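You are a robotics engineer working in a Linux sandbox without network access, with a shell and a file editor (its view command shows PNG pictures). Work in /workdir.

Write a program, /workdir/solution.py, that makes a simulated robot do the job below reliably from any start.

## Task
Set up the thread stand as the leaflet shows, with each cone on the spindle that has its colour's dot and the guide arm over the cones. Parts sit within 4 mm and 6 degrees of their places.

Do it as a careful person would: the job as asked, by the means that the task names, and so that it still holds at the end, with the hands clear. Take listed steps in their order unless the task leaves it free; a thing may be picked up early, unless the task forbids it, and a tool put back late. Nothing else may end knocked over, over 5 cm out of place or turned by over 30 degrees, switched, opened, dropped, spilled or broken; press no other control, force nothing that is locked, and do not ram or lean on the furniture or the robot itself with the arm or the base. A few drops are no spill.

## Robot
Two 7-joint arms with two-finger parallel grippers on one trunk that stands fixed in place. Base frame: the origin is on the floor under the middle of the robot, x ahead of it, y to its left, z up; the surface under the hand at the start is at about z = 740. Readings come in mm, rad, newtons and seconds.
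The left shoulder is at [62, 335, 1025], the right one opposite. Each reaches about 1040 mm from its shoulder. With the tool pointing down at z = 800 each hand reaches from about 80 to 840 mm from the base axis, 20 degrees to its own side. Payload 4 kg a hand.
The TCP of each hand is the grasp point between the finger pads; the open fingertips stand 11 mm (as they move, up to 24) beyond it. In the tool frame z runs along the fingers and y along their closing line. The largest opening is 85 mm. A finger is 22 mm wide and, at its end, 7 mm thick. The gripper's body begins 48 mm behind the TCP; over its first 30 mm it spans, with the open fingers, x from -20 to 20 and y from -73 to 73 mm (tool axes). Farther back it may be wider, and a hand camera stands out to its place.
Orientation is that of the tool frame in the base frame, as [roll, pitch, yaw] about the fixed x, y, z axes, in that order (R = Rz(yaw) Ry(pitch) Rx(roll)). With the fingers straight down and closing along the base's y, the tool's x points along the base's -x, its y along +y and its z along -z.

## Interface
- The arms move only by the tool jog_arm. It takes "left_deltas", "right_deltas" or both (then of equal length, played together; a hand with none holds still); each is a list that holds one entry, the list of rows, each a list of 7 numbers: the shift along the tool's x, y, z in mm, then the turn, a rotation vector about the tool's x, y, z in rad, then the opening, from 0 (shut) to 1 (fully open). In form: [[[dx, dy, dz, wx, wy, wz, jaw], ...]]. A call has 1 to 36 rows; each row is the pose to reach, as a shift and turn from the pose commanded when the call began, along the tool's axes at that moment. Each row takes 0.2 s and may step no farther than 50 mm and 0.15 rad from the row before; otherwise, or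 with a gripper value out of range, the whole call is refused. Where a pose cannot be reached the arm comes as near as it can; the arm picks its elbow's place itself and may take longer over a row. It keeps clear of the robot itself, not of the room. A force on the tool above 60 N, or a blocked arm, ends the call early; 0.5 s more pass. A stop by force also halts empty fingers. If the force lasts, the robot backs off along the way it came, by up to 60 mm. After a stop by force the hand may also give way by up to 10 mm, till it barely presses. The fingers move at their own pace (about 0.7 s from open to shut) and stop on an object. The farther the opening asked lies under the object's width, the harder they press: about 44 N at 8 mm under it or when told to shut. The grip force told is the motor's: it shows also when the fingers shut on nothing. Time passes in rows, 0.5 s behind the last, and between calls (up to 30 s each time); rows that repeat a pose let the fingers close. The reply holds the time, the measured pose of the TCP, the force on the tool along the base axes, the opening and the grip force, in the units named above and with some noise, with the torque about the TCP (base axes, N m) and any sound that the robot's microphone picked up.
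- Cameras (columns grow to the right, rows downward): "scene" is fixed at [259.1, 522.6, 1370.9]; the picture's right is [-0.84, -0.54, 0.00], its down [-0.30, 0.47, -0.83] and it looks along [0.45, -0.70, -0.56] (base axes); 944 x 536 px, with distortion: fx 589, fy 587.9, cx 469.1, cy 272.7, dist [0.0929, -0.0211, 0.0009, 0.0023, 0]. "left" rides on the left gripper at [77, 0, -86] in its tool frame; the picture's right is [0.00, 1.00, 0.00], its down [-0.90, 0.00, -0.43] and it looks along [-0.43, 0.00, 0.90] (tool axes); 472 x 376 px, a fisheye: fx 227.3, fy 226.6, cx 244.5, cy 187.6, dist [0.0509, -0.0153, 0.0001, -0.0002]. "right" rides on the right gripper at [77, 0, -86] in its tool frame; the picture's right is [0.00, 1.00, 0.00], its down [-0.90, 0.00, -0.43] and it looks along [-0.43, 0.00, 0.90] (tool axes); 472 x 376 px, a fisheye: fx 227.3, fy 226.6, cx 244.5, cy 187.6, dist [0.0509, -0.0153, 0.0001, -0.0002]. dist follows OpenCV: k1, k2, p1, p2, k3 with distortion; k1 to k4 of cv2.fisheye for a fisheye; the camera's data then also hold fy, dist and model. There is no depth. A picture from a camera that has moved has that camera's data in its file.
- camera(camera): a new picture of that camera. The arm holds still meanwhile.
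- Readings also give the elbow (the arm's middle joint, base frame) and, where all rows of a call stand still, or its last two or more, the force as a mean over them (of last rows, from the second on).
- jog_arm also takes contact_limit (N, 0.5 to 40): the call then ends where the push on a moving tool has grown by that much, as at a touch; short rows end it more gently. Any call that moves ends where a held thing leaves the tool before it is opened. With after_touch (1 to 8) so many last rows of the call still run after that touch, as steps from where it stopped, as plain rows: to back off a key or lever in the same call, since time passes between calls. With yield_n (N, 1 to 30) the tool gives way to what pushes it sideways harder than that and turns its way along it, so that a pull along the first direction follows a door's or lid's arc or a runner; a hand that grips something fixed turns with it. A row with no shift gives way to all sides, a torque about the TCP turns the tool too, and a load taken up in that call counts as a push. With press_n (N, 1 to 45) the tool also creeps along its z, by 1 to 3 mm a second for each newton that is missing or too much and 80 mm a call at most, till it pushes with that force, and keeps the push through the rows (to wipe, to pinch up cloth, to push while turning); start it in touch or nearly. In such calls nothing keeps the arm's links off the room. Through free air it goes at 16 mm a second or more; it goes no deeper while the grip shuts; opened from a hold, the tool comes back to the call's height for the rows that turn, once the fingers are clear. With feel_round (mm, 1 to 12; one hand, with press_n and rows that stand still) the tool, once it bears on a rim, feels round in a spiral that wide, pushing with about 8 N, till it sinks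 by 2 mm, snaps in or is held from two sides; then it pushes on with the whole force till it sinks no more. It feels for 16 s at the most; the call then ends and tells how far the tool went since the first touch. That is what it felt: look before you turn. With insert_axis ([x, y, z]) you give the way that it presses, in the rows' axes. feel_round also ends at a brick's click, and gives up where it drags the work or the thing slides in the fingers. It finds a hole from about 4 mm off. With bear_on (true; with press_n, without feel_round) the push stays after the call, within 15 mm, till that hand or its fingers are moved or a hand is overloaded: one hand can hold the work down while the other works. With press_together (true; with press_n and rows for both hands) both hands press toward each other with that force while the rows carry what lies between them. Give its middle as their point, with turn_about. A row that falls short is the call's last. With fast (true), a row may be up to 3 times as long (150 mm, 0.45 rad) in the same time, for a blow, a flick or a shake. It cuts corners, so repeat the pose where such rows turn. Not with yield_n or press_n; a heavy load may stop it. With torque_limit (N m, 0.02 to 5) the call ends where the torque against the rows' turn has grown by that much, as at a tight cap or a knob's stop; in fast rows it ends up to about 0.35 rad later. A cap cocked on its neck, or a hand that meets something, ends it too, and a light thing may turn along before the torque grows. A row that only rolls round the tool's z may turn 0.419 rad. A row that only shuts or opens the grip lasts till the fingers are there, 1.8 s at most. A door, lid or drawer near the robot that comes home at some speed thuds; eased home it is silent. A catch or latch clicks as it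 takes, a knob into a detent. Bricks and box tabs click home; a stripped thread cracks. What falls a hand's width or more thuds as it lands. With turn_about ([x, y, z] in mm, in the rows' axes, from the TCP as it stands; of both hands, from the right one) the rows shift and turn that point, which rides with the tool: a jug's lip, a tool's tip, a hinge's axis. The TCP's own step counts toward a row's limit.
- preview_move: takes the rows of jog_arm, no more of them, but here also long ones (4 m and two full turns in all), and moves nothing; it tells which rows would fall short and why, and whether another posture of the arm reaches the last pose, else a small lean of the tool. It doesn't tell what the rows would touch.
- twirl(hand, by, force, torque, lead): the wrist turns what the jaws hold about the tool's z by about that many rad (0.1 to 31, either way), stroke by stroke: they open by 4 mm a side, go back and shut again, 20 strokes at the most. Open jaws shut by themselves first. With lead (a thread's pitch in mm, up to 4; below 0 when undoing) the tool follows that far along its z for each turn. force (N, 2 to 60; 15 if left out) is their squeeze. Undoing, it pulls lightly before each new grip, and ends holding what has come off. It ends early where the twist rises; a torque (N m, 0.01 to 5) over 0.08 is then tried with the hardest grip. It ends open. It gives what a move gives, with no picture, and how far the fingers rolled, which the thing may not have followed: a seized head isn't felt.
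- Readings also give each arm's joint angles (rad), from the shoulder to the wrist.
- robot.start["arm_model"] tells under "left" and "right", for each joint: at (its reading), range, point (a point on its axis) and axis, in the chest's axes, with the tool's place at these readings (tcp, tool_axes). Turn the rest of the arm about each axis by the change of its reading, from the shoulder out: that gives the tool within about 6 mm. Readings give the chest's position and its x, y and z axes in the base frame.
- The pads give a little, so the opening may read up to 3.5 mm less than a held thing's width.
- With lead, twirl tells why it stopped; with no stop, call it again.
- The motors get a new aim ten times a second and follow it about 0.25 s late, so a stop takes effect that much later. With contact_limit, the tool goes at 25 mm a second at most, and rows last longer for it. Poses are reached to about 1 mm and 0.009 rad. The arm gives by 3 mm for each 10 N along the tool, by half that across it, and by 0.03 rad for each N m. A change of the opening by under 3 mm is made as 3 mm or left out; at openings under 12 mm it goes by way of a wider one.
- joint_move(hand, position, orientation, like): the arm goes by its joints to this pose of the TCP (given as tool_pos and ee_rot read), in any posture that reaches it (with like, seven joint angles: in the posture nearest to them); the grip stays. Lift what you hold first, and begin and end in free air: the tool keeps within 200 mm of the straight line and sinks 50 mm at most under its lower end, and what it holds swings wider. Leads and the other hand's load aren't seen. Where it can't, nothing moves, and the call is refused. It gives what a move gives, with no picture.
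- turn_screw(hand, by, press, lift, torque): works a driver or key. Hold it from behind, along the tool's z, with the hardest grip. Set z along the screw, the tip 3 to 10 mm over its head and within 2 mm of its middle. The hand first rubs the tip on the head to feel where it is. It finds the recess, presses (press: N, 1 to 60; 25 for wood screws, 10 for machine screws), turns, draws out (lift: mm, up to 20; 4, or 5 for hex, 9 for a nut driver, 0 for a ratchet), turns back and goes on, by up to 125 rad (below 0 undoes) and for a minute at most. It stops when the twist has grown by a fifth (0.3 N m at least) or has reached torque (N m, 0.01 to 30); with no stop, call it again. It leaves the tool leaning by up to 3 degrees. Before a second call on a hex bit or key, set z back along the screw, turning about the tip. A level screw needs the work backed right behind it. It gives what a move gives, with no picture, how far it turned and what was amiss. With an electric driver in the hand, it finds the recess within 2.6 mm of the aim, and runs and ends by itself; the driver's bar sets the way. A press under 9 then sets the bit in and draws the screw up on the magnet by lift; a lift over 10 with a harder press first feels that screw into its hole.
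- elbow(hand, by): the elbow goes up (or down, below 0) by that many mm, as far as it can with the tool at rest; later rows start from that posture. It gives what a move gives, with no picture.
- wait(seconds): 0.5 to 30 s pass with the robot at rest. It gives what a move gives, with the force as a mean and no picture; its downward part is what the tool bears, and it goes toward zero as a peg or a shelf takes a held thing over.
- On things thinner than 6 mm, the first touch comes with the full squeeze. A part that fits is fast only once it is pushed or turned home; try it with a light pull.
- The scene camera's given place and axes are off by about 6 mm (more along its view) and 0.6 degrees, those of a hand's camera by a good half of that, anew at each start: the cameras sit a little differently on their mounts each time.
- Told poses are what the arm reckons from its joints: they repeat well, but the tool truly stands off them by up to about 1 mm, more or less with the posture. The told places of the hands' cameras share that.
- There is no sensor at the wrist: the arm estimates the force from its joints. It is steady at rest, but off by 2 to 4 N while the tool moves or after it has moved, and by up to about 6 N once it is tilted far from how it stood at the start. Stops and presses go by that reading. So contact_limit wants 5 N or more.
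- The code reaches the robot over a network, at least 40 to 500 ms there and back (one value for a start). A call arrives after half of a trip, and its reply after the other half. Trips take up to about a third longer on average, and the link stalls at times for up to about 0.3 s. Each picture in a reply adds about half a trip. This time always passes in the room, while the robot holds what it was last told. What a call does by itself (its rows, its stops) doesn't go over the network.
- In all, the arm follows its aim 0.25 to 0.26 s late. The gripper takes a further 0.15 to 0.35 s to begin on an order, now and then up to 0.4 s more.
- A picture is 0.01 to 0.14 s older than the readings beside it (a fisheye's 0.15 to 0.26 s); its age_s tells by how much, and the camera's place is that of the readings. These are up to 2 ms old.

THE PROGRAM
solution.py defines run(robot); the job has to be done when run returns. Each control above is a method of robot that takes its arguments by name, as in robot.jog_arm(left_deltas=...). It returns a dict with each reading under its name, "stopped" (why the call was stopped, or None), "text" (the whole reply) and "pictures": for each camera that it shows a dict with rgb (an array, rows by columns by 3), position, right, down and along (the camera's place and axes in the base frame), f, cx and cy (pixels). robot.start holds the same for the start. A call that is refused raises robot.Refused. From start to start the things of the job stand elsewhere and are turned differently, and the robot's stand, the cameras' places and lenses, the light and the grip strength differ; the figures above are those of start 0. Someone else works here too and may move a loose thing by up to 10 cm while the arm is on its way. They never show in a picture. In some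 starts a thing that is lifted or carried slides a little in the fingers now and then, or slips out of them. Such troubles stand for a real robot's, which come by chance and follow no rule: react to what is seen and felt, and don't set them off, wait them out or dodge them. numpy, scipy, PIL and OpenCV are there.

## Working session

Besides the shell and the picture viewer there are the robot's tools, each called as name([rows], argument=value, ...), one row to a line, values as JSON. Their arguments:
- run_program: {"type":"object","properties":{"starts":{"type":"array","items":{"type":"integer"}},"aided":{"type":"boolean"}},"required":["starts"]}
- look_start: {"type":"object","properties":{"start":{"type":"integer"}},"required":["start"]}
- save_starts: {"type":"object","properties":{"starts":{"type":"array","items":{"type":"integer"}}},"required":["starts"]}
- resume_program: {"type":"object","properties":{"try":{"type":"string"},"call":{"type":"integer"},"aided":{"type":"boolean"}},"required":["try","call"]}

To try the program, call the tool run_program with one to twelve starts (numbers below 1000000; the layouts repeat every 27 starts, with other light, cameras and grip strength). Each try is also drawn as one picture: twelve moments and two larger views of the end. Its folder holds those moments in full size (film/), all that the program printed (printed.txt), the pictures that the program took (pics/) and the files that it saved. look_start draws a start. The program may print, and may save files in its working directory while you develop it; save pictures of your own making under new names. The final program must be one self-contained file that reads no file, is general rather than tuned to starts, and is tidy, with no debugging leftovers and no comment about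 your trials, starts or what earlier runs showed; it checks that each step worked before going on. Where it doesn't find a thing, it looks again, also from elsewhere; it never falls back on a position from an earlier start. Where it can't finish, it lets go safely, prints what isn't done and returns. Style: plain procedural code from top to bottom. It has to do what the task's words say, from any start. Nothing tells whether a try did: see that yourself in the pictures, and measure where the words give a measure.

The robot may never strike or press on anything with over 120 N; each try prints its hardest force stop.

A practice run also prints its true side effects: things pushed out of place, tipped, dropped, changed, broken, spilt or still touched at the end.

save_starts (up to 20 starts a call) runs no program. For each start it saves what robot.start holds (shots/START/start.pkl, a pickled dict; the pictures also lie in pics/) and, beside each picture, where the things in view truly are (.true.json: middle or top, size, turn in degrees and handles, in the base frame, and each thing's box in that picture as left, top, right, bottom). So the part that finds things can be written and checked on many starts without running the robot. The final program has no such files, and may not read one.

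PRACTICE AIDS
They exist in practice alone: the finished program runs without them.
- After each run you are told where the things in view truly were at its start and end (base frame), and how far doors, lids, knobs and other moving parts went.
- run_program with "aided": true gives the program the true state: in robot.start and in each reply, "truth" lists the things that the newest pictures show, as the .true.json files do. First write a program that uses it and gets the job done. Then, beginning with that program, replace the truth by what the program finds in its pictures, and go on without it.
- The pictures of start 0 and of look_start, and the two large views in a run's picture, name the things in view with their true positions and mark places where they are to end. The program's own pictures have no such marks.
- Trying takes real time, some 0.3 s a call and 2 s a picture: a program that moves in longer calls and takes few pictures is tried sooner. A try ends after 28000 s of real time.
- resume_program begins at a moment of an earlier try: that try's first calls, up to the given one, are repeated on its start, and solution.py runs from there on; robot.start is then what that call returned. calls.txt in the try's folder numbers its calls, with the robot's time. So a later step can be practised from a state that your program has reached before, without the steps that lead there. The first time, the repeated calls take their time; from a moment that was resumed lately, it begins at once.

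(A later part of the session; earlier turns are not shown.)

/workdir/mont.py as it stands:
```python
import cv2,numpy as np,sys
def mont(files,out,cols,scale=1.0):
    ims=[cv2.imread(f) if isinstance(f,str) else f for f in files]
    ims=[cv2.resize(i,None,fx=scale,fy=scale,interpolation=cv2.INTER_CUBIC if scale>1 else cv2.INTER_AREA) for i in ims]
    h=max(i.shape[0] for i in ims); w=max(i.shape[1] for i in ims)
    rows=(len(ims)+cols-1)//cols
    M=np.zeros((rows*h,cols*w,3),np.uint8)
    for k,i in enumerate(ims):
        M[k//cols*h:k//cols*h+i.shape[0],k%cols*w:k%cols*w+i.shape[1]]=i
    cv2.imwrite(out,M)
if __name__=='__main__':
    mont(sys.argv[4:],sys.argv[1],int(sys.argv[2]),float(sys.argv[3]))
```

View /workdir/v/a.png

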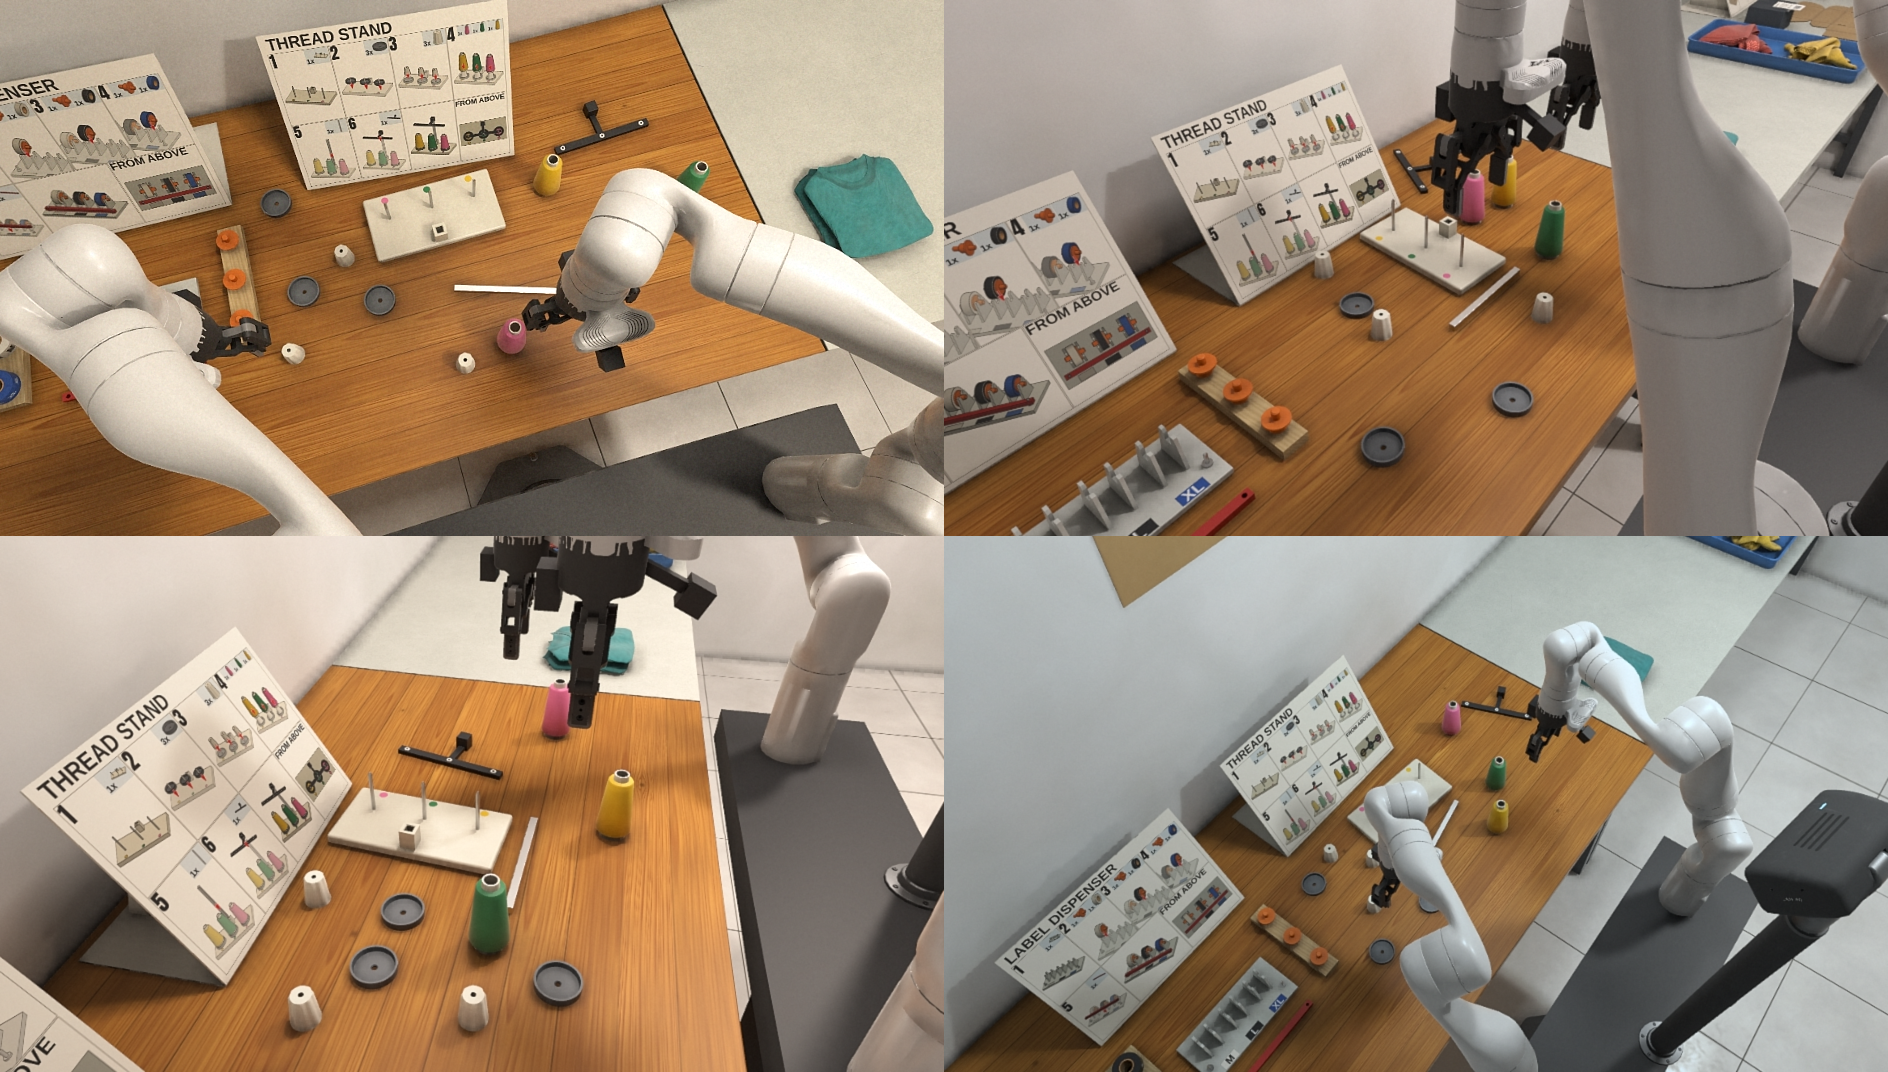

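View /workdir/v/b.png

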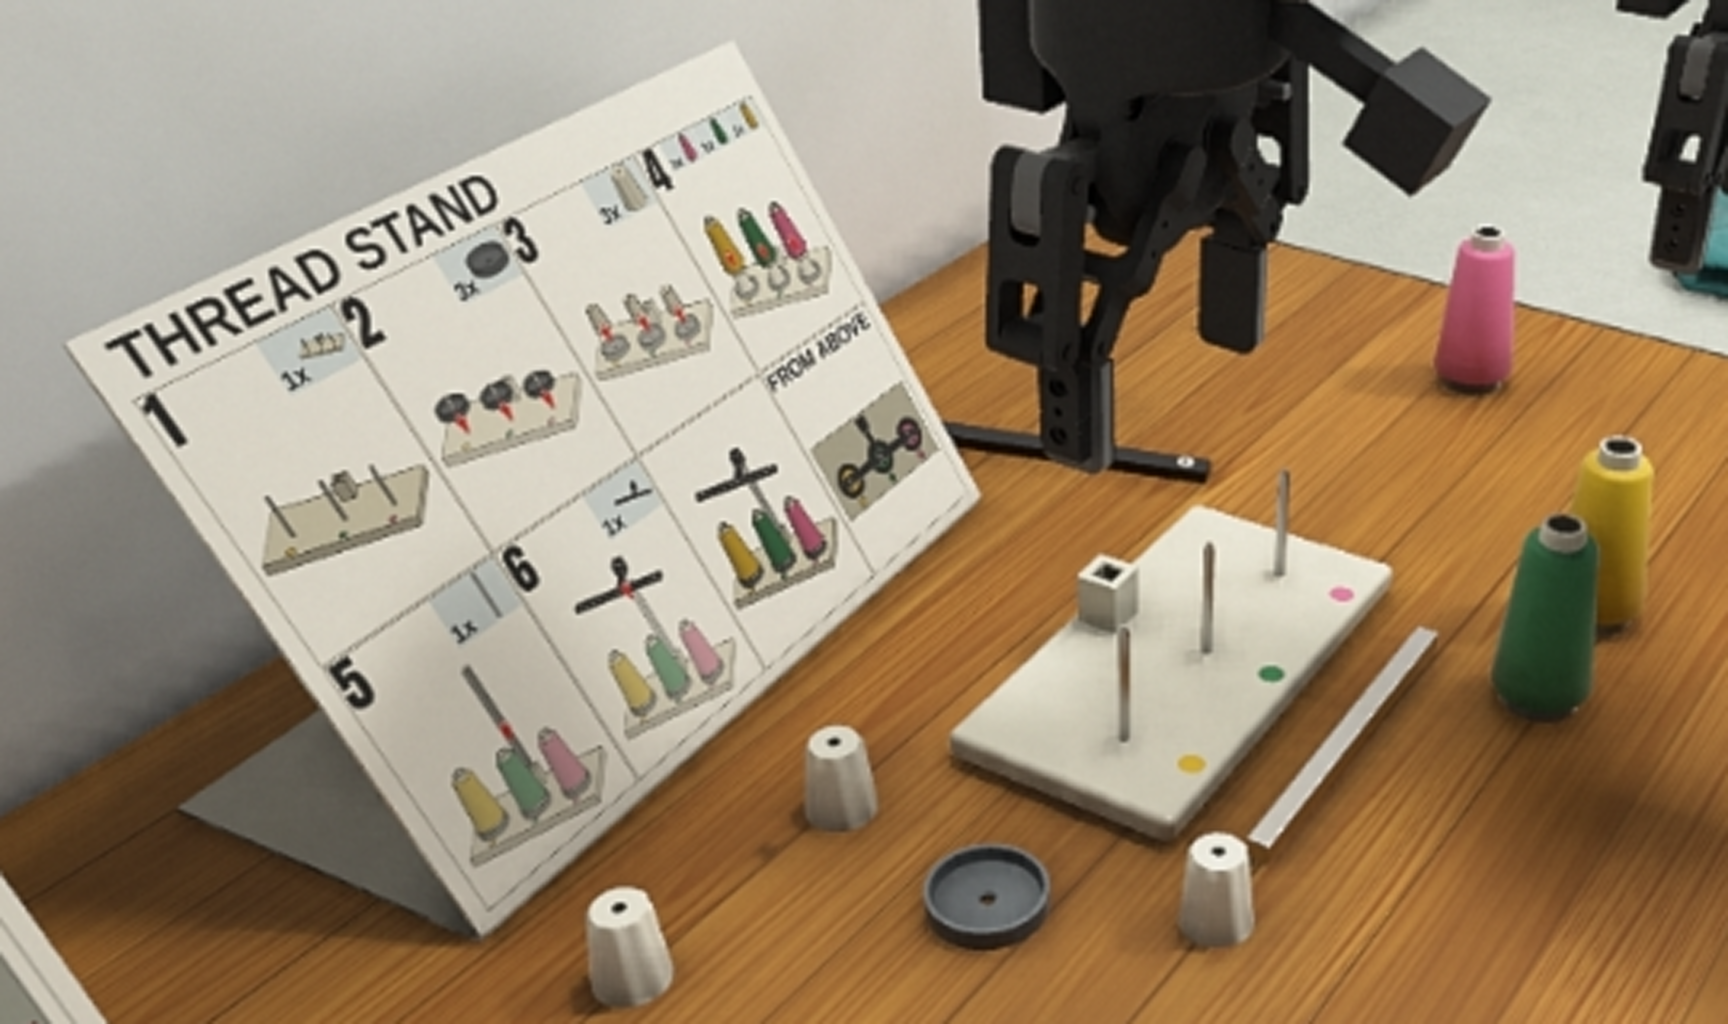

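```bash
cd /workdir; python3 mont.py v/a.png 4 1 shots/{0,1,2,3,4,5}/pics/000_{right,left}.png;  python3 mont.py v/b.png 3 0.66 shots/{3,4,5,6,7,9,10,11,12,13,14,15}/pics/000_scene.png
```

```text
(no output)
```

View /workdir/v/a.png

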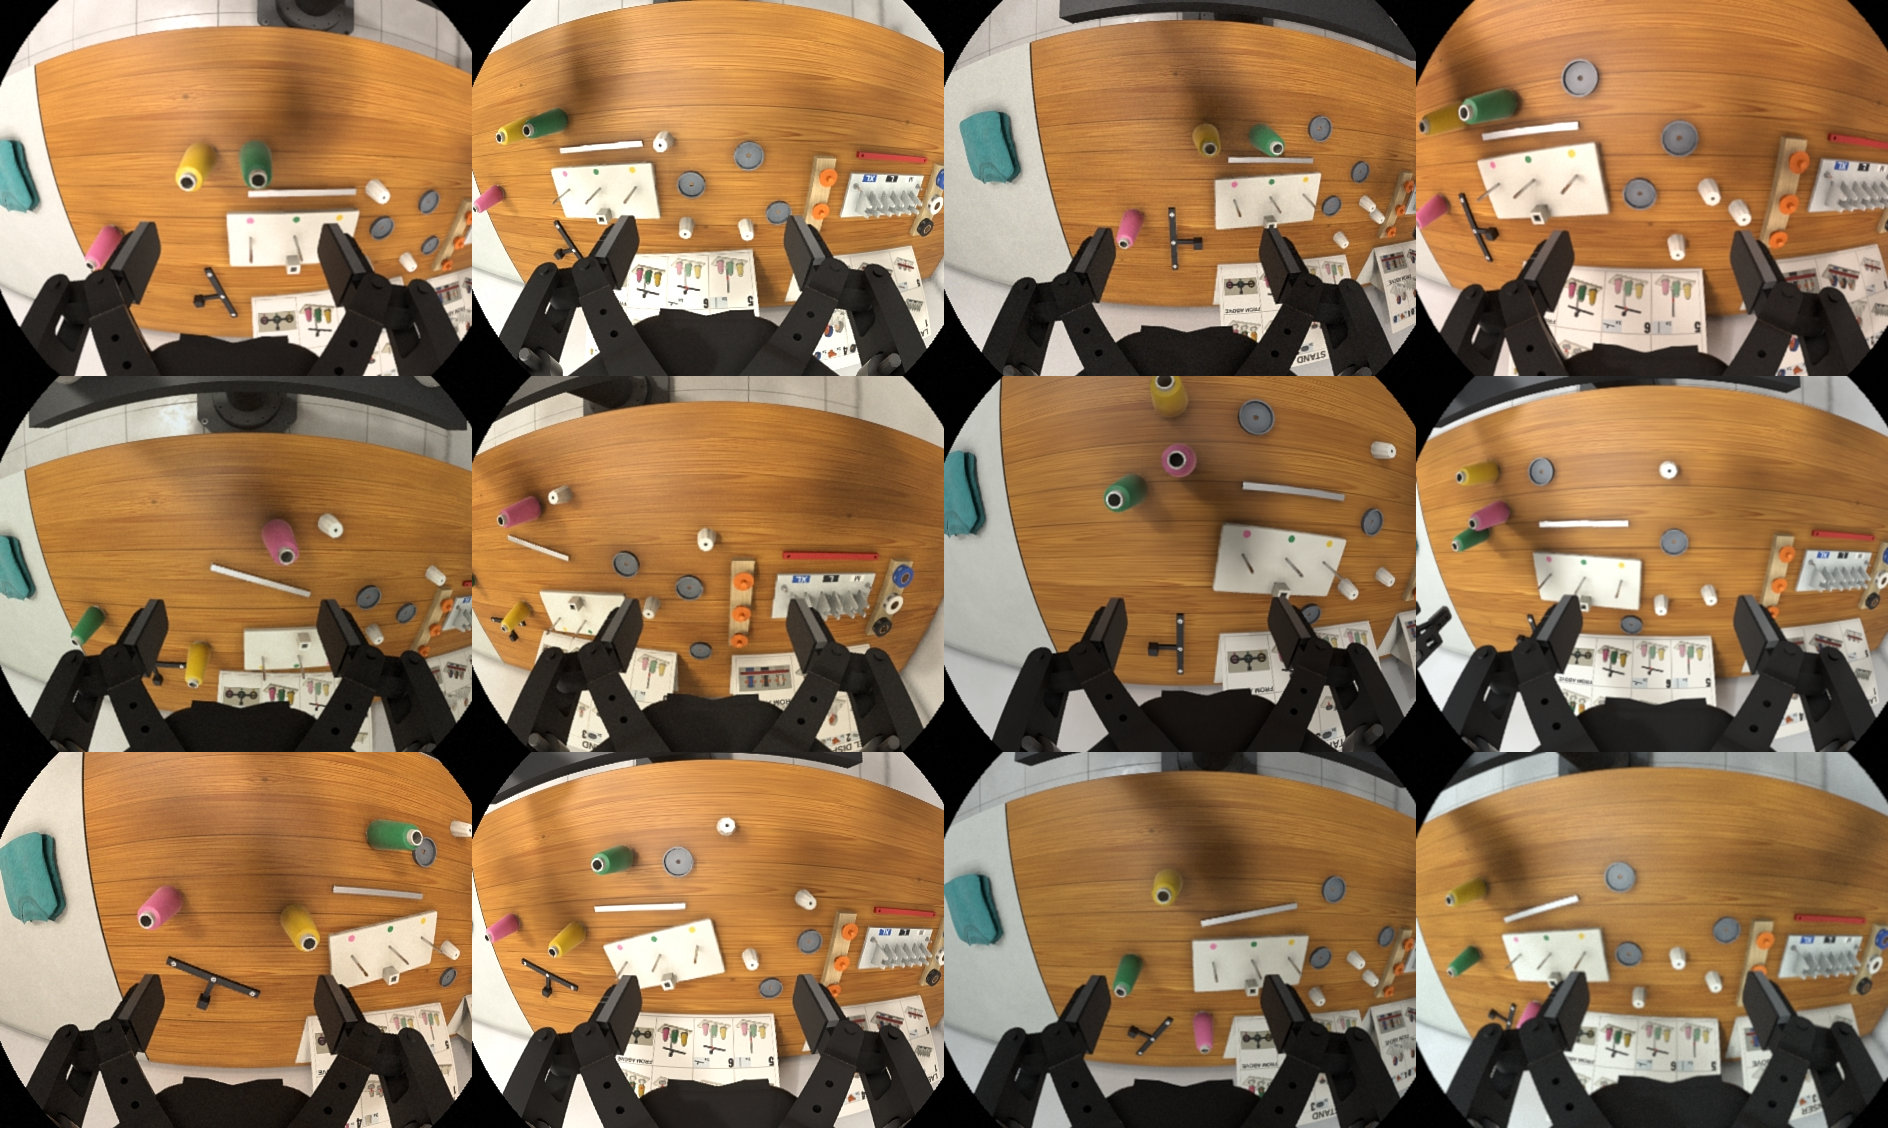

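View /workdir/v/b.png

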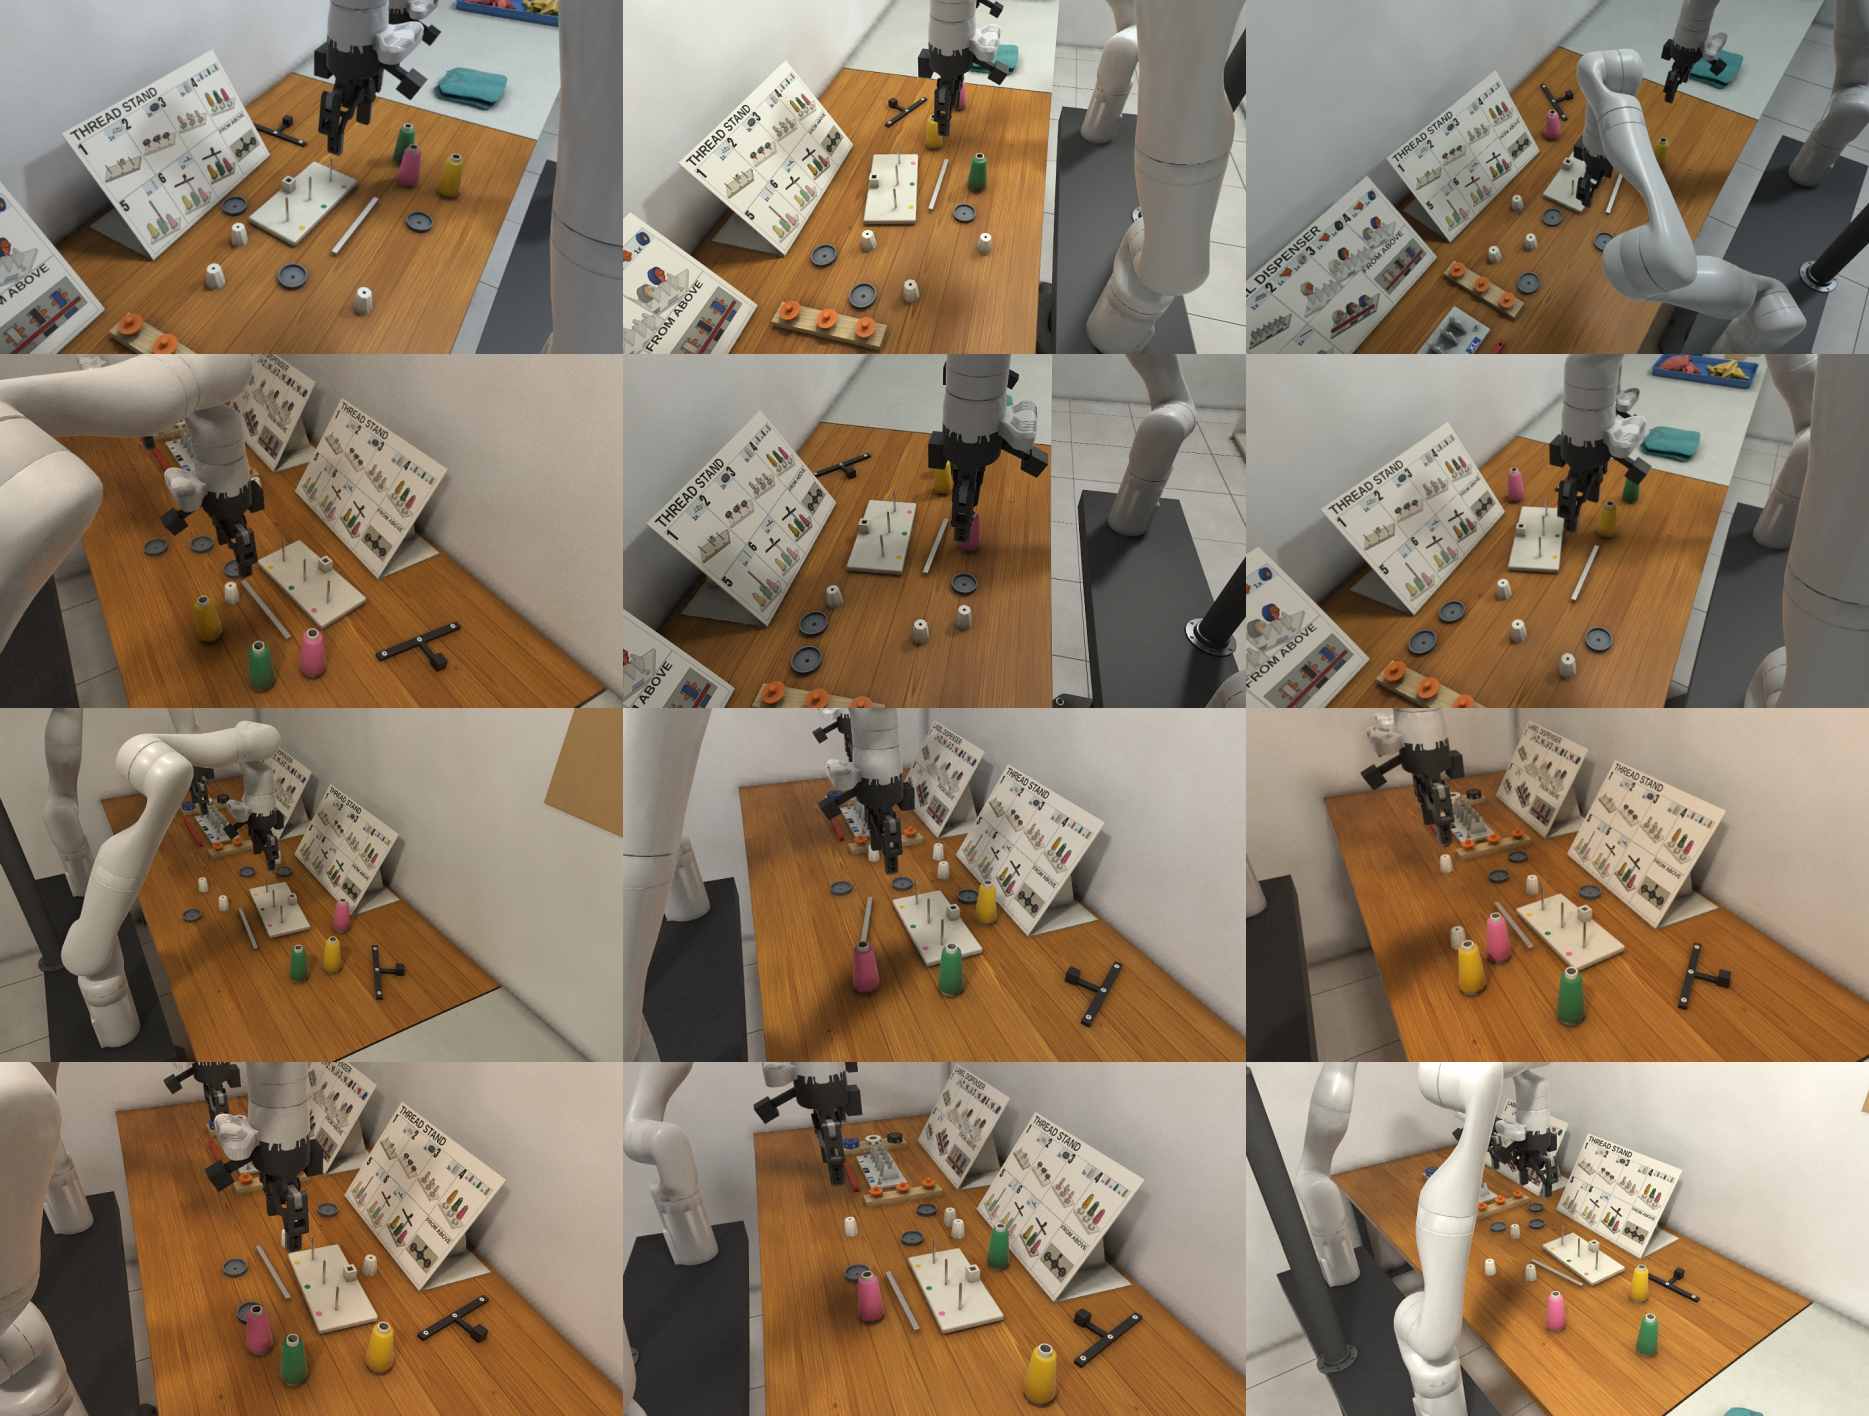

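```bash
cd /workdir; cat > lib0.py <<'E'
import time, pickle
import numpy as np, cv2
from scipy.spatial.transform import Rotation as Rot
def pose(r,h):
    return np.array(r[h+'_tool_pos'],float), Rot.from_euler('xyz',r[h+'_ee_rot']).as_matrix()
def down(yaw,tilt=0.0):
    return Rot.from_euler('z',yaw,degrees=True).as_matrix()@Rot.from_euler('y',tilt,degrees=True).as_matrix()@np.diag([-1.,1,-1])
class S: pass
def move(robot,h,p,R,jaw,step=40,turn=0.14,**kw):
    p0,R0=pose(S.r,h)
    d=R0.T@(np.array(p,float)-p0); w=Rot.from_matrix(R0.T@R).as_rotvec()
    n=int(max(1,np.ceil(np.linalg.norm(d)/step),np.ceil(np.linalg.norm(w)/turn)))
    rows=[[*map(float,d*k/n),*map(float,w*k/n),float(jaw)] for k in range(1,n+1)]
    t=time.time()
    S.r=robot.jog_arm(**{h+'_deltas':[rows]},**kw)
    p1,R1=pose(S.r,h)
    print('move',h,np.round(p,1),'err',np.round(p1-p,2),np.round(Rot.from_matrix(R1@R.T).as_rotvec(),4),S.r['stopped'],list(S.r['pictures']),'t',S.r['time_s'],round(time.time()-t,2),'F',S.r[h+'_contact_force'],'gap',S.r[h+'_finger_gap'])
    return S.r
LOG=[]
def snap(robot,c,tag=''):
    t=time.time()
    r=robot.camera(camera=c)
    LOG.append((tag,c,r))
    print('snap',len(LOG)-1,tag,c,round(time.time()-t,2))
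    return r
def dump():
    pickle.dump(LOG,open('log.pkl','wb'))
E
cat > ex1.py <<'E'
def run(robot):
    S.r=robot.start
    print(robot.start['truth'])
    print([a for a in dir(robot) if not a.startswith('_')])
    r=move(robot,'left',[500,300,1050],down(0),1)
    print(r['text']); print(r.keys())
    r=move(robot,'right',[676,-178,950],down(0),1)
    r=snap(robot,'right','base'); print(r['text']); print(r.keys())
    for p,y in [([676,-178,880],0),([676,-178,880],60),([676,-178,880],-60),([720,-178,850],0),([650,-260,850],0),([860,-359,850],0),([850,-370,800],0),([850,-370,800],60),([680,-563,880],0),([572,-169,900],0)]:
        q=pose(S.r,'right')[0]
        if np.linalg.norm(q[:2]-p[:2])>20:
            move(robot,'right',[q[0],q[1],930],pose(S.r,'right')[1],1)
            move(robot,'right',[p[0],p[1],930],down(y),1)
        move(robot,'right',p,down(y),1)
        snap(robot,'right')
    move(robot,'right',[500,-300,1000],down(0),1)
    for p,y,j in [([598,139,850],0,1),([598,139,790],0,1),([598,139,790],0,.68),([598,139,790],0,.3),([598,139,790],0,0),([766,142,820],0,1)]:
        move(robot,'left',p,down(y),j)
        snap(robot,'left')
    dump()
E
cat lib0.py ex1.py > solution.py
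```

```text
(no output)
```

run_program(starts=[0], aided=true)

```text
start 0: the program ran to its end; ended at 52 s after 50 calls; force stops 0; side effects: none; picture: runs/004_start0/film.png
truly, at the start (base frame, mm): stand base middle [676.0, -178.0, 784.0], turned -88.0 degrees; cone dish middle [660.0, 23.0, 745.0], turned 147.0 degrees; cone holder middle [565.0, -25.0, 761.0], turned -32.0 degrees; cone dish middle [598.0, 139.0, 745.0], turned -11.0 degrees; cone holder middle [760.0, 8.0, 761.0], turned 138.0 degrees; cone dish middle [730.0, 214.0, 745.0], turned -88.0 degrees; cone holder middle [766.0, 142.0, 761.0], turned -95.0 degrees; overlock cone middle [509.0, -347.0, 795.0], turned 178.0 degrees; overlock cone middle [505.0, -259.0, 795.0], turned -95.0 degrees; overlock cone middle [680.0, -563.0, 795.0], turned -141.0 degrees; square mast middle [572.0, -169.0, 746.0], turned 142.0 degrees; guide arm middle [872.0, -359.0, 753.0], turned -163.0 degrees; roll spindle middle [630.0, 300.0, 767.0], turned 90.0 degrees; roll spindle middle [710.0, 300.0, 767.0], turned 90.0 degrees; spindle block middle [710.0, 300.0, 749.0], turned -90.0 degrees
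truly, at the end (base frame, mm): stand base middle [676.0, -178.0, 784.0], turned -88.0 degrees; cone dish middle [660.0, 23.0, 745.0], turned 147.0 degrees; cone holder middle [565.0, -25.0, 761.0], turned -32.0 degrees; cone dish middle [598.0, 139.0, 745.0], turned -11.0 degrees; cone holder middle [760.0, 8.0, 761.0], turned 138.0 degrees; cone dish middle [730.0, 214.0, 745.0], turned -88.0 degrees; cone holder middle [766.0, 142.0, 761.0], turned -95.0 degrees; overlock cone middle [509.0, -347.0, 795.0], turned 178.0 degrees; overlock cone middle [505.0, -259.0, 795.0], turned -95.0 degrees; overlock cone middle [680.0, -563.0, 795.0], turned -141.0 degrees; square mast middle [572.0, -169.0, 746.0], turned 142.0 degrees; guide arm middle [872.0, -359.0, 753.0], turned -163.0 degrees; roll spindle middle [790.0, 300.0, 767.0], turned 90.0 degrees; roll spindle middle [710.0, 300.0, 767.0], turned 90.0 degrees; spindle block middle [710.0, 300.0, 749.0], turned -90.0 degrees; roll spindle middle [630.0, 300.0, 767.0], turned 90.0 degrees
 -313.1  930. ] err [-1.1 -0.4  1.1] [0. 0. 0.] None [] t 24.9 0.76 F [-1.5, 0.9, -1.0] gap 85.1
move right [ 850 -370  930] err [-89.3  56.4   0.7] [ 0.0006  0.004  -0.0016] None [] t 25.7 0.77 F [-1.6, 0.7, -1.0] gap 85.1
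move right [ 850 -370  800] err [-88.8  56.  129.1] [ 0.0006  0.006  -0.0016] None [] t 26.5 0.83 F [-1.5, -0.7, -0.3] gap 85.1
snap 7  right 1.22
move right [ 761.2 -314.   930. ] err [0.1 0.1 0.3] [-0.    -0.002 -0.   ] None [] t 27.4 0.89 F [-1.2, 0.0, -0.4] gap 85.1
move right [ 850 -370  930] err [-88.6  56.2   0.3] [-0.0016  0.0039 -1.0488] None [] t 28.2 0.75 F [-1.3, -0.4, -0.4] gap 85.1
move right [ 850 -370  800] err [-88.1  55.5 129.2] [-0.0016  0.0039 -1.0386] None [] t 29.0 1.54 F [0.0, 0.1, -0.4] gap 85.1
snap 8  right 1.12
move right [ 761.9 -314.5  930. ] err [-0.1  0.2  0.1] [ 0.    -0.002 -0.001] None [] t 30.0 0.83 F [0.0, -0.1, 0.0] gap 85.1
move right [ 680 -563  930] err [ 3.1 15.  -1. ] [-0.0016 -0.002  -0.0004] None [] t 32.6 2.41 F [-0.2, 0.5, -0.1] gap 85.1
move right [ 680 -563  880] err [0.5 0.6 0.1] [-0.0036 -0.002  -0.0004] None [] t 33.6 0.88 F [-0.7, -0.3, 0.2] gap 85.1
snap 9  right 2.15
move right [ 680.5 -562.4  930. ] err [ -0.3  -0.6 -22.4] [ 0.0052 -0.     -0.0082] None [] t 34.8 0.9 F [-0.5, -0.6, -0.9] gap 85.1
move right [ 572 -169  930] err [ 0.3 -0.5  0.2] [-0.0036 -0.002  -0.0056] None [] t 37.5 2.33 F [0.3, -0.7, -0.9] gap 85.1
move right [ 572 -169  900] err [-0.5  1.1 -0.7] [0.0086 0.005  0.0056] None [] t 38.3 0.52 F [-1.2, -0.2, -0.2] gap 85.1
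snap 10  right 1.25
move right [ 500 -300 1000] err [0.  0.6 0.8] [-0.0056 -0.002  -0.0036] None [] t 40.8 1.44 F [-1.0, 0.5, -1.5] gap 85.1
move left [598 139 850] err [-0.7  0.7  0.9] [0.0004 0.     0.0016] None [] t 43.6 2.67 F [-1.2, 0.6, 0.6] gap 85.1
snap 11  left 1.47
move left [598 139 790] err [ 0.5  0.  -0.4] [0.0004 0.002  0.0016] None [] t 44.7 1.36 F [-1.7, 1.0, 1.4] gap 85.1
snap 12  left 1.34
move left [598 139 790] err [-1.2 -0.4 -0.4] [-0.0006  0.     -0.0086] None [] t 46.9 1.94 F [-1.9, 1.9, 1.0] gap 58.4
snap 13  left 2.23
move left [598 139 790] err [ 0.   0.3 -0.3] [ 0.0006 -0.     -0.0006] None [] t 48.4 1.46 F [-2.3, 1.0, 0.6] gap 25.1
snap 14  left 1.38
move left [598 139 790] err [ 0.6 -0.4  0.9] [ 0.0006 -0.     -0.0006] None [] t 49.7 1.33 F [-2.3, 1.2, -0.1] gap 0.0
snap 15  left 1.32
move left [766 142 820] err [-1.2  0.8 -0.8] [-0.0036 -0.003   0.0036] None [] t 52.1 2.71 F [-1.3, 2.0, 1.1] gap 84.8
snap 16  left 2.23
```

```bash
cd /workdir; ls runs/004_start0 runs/004_start0/pics | head -60; cut -c1-260 runs/004_start0/printed.txt | sed -n '2,52p'; head -5 runs/004_start0/calls.txt
```

```text
runs/004_start0:
calls.txt
film
film.png
log.pkl
pics
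printed.txt
solution.py

runs/004_start0/pics:
000_left.json
000_left.png
000_right.json
000_right.png
000_scene.json
000_scene.png
003_right.json
003_right.png
006_right.json
006_right.png
008_right.json
008_right.png
011_right.json
011_right.png
015_right.json
015_right.png
020_right.json
020_right.png
025_right.json
025_right.png
029_right.json
029_right.png
034_right.json
034_right.png
039_right.json
039_right.png
043_right.json
043_right.png
047_left.json
047_left.png
049_left.json
049_left.png
052_left.json
052_left.png
054_left.json
054_left.png
056_left.json
056_left.png
059_left.json
059_left.png
['Refused', 'start']
move left [ 500  300 1050] err [ 0.5 -0.7 -0.2] [0.0004 0.     0.0006] None [] t 2.6 2.62 F [-2.0, 1.7, 0.9] gap 85.1
time_s: 2.6
left_tool_pos: [500.5, 299.3, 1049.8]
left_ee_rot: [-3.142, 0.0, -3.141]
left_contact_force: [-2.0, 1.7, 0.9]
left_ft_torque: [-0.33, -0.23, 0.25]
left_finger_gap: 85.1
left_gripper_force: 0.0
left_joint angles: [-0.218, 0.356, -0.412, 1.442, 0.143, 1.374, 2.941]
left_elbow: [199.9, 367.0, 1420.0]
right_tool_pos: [466.3, -279.3, 1021.0]
right_ee_rot: [-3.142, 0.0, -3.141]
right_contact_force: [-1.7, -0.3, -0.5]
right_ft_torque: [-0.01, -0.25, 0.01]
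right_finger_gap: 85.1
right_gripper_force: 0.0
right_joint angles: [-0.705, 0.681, -1.457, 1.6, 0.679, 1.477, 2.346]
right_elbow: [250.8, -507.1, 1356.0]
left joints allow a turn about the tool's z of: [0.175, -6.283]
chest position: [0.1, -0.1, 1024.8]
chest axes: [[1.0, 0.0, 0.0], [0.0, 1.0, 0.0], [0.0, 0.0, 1.0]]
dict_keys(['stopped', 'text', 'time_s', 'left_tool_pos', 'left_ee_rot', 'left_contact_force', 'left_ft_torque', 'left_finger_gap', 'left_gripper_force', 'left_joint angles', 'left_elbow', 'right_tool_pos', 'right_ee_rot', 'right_contact_force', 'right_ft_torqu
move right [ 676 -178  950] err [-0.1  0.  -0.2] [-0.0006  0.004  -0.0006] None [] t 4.5 1.53 F [-0.4, -0.7, -0.9] gap 85.1
snap 0 base right 1.42
taken
dict_keys(['stopped', 'text', 'taken', 'truth', 'pictures'])
move right [ 676 -178  880] err [ 0.5 -0.4  0.4] [0.0006 0.     0.0006] None [] t 5.7 0.84 F [-1.1, 0.6, -0.2] gap 85.1
snap 1  right 1.83
move right [ 676 -178  880] err [ 0.6 -0.7 -0.3] [ 0.0043 -0.0027 -0.3106] None [] t 8.1 2.24 F [-0.6, 1.1, -0.8] gap 85.1
snap 2  right 1.34
move right [ 676 -178  880] err [-0.2 -0.2 -0.2] [-0.0069 -0.0021  0.0006] None [] t 11.5 2.34 F [0.4, -0.1, -0.9] gap 85.1
snap 3  right 2.24
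move right [ 675.8 -178.2  930. ] err [-0.4  0.2  0.2] [ 0.0017  0.001  -0.002 ] None [] t 12.6 0.8 F [-0.3, -0.7, -0.8] gap 85.1
move right [ 720 -178  930] err [-0.1  0.2  0. ] [-0.0016  0.     -0.0016] None [] t 14.9 2.36 F [-0.1, -0.3, -0.9] gap 85.1
move right [ 720 -178  850] err [0.3 0.6 0.4] [-0.0016 -0.002  -0.0036] None [] t 16.1 1.24 F [0.0, -0.6, -0.4] gap 85.1
snap 4  right 1.42
move right [ 720.3 -177.4  930. ] err [-0.5 -1.2 -0.3] [0.0012 0.002  0.    ] None [] t 17.3 1.12 F [-0.3, -1.1, -1.1] gap 85.1
move right [ 650 -260  930] err [ 0.6 -0.1  0. ] [ 0.0016 -0.004   0.0036] None [] t 18.6 2.49 F [0.1, -0.6, -0.2] gap 85.1
move right [ 650 -260  850] err [ 0.4  0.5 -0.8] [-0.0004 -0.      0.0036] None [] t 19.8 1.22 F [-1.1, 0.8, 1.0] gap 85.1
snap 5  right 1.39
move right [ 650.4 -259.5  930. ] err [ 0.  -0.1  0.3] [ 0.002 -0.002  0.002] None [] t 21.2 1.04 F [0.2, 0.4, -2.0] gap 85.1
move right [ 860 -359  930] err [-100.    46.2   -0.5] [ 0.0006  0.006  -0.0016] None [] t 23.2 2.35 F [-1.1, 0.3, -1.0] gap 85.1
move right [ 860 -359  850] err [-98.2  45.9  78.4] [ 0.0006  0.004  -0.0016] None [] t 24.0 1.9 F [-1.3, 0.4, -0.5] gap 85.1
snap 6  right 1.16
move right [ 761.8 -313.1  930. ] err [-1.1 -0.4  1.1] [0. 0. 0.] None [] t 24.9 0.76 F [-1.5, 0.9, -1.0] gap 85.1
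move right [ 850 -370  930] err [-89.3  56.4   0.7] [ 0.0006  0.004  -0.0016] None [] t 25.7 0.77 F [-1.6, 0.7, -1.0] gap 85.1
move right [ 850 -370  800] err [-88.8  56.  129.1] [ 0.0006  0.006  -0.0016] None [] t 26.5 0.83 F [-1.5, -0.7, -0.3] gap 85.1
snap 7  right 1.22
move right [ 761.2 -314.   930. ] err [0.1 0.1 0.3] [-0.    -0.002 -0.   ] None [] t 27.4 0.89 F [-1.2, 0.0, -0.4] gap 85.1
move right [ 850 -370  930] err [-88.6  56.2   0.3] [-0.0016  0.0039 -1.0488] None [] t 28.2 0.75 F [-1.3, -0.4, -0.4] gap 85.1
1 2.6 s jog_arm
2 4.5 s jog_arm
3 4.6 s camera
4 5.7 s jog_arm
5 5.8 s camera
```

```bash
cd /workdir; python3 mont.py v/a.png 2 2 runs/004_start0/pics/{006,011,015,020}_right.png;  python3 mont.py v/b.png 2 2 runs/004_start0/pics/{049_left,052_left,056_left,059_left,039_right,025_right}.png; python3 -c "
import pickle
L=pickle.load(open('runs/004_start0/log.pkl','rb'))
print(L[0][2]['truth'][:3], L[0][2]['taken'])
print({k:v for k,v in L[0][2]['pictures']['right'].items() if k!='rgb'})"
```

```text
[{'name': 'stand base', 'centre': [676.0, -178.0, 784.0], 'size': [256.0, 132.0, 88.0], 'yaw': -88.0, 'tilt': 0, 'foot_top_z': [740.0, 828.0]}, {'name': 'cone dish', 'centre': [660.0, 23.0, 745.0], 'size': [58.0, 58.0, 11.0], 'yaw': 147.0, 'tilt': 0, 'foot_top_z': [740.0, 751.0]}, {'name': 'cone holder', 'centre': [565.0, -25.0, 761.0], 'size': [35.0, 33.0, 42.0], 'yaw': -32.0, 'tilt': 0, 'foot_top_z': [740.0, 782.0]}] 
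{'position': array([ 598.6, -177.7, 1036. ]), 'right': array([-1.5e-03,  1.0e+00, -4.0e-04]), 'down': array([0.9038, 0.0014, 0.428 ]), 'along': array([ 4.280e-01,  3.000e-04, -9.038e-01]), 'f': 227.3, 'cx': 244.5, 'cy': 187.6, 'fy': 226.6, 'dist': array([ 0.0509, -0.0153,  0.0001, -0.0002]), 'model': 'fisheye', 'age_s': 0.189}
```

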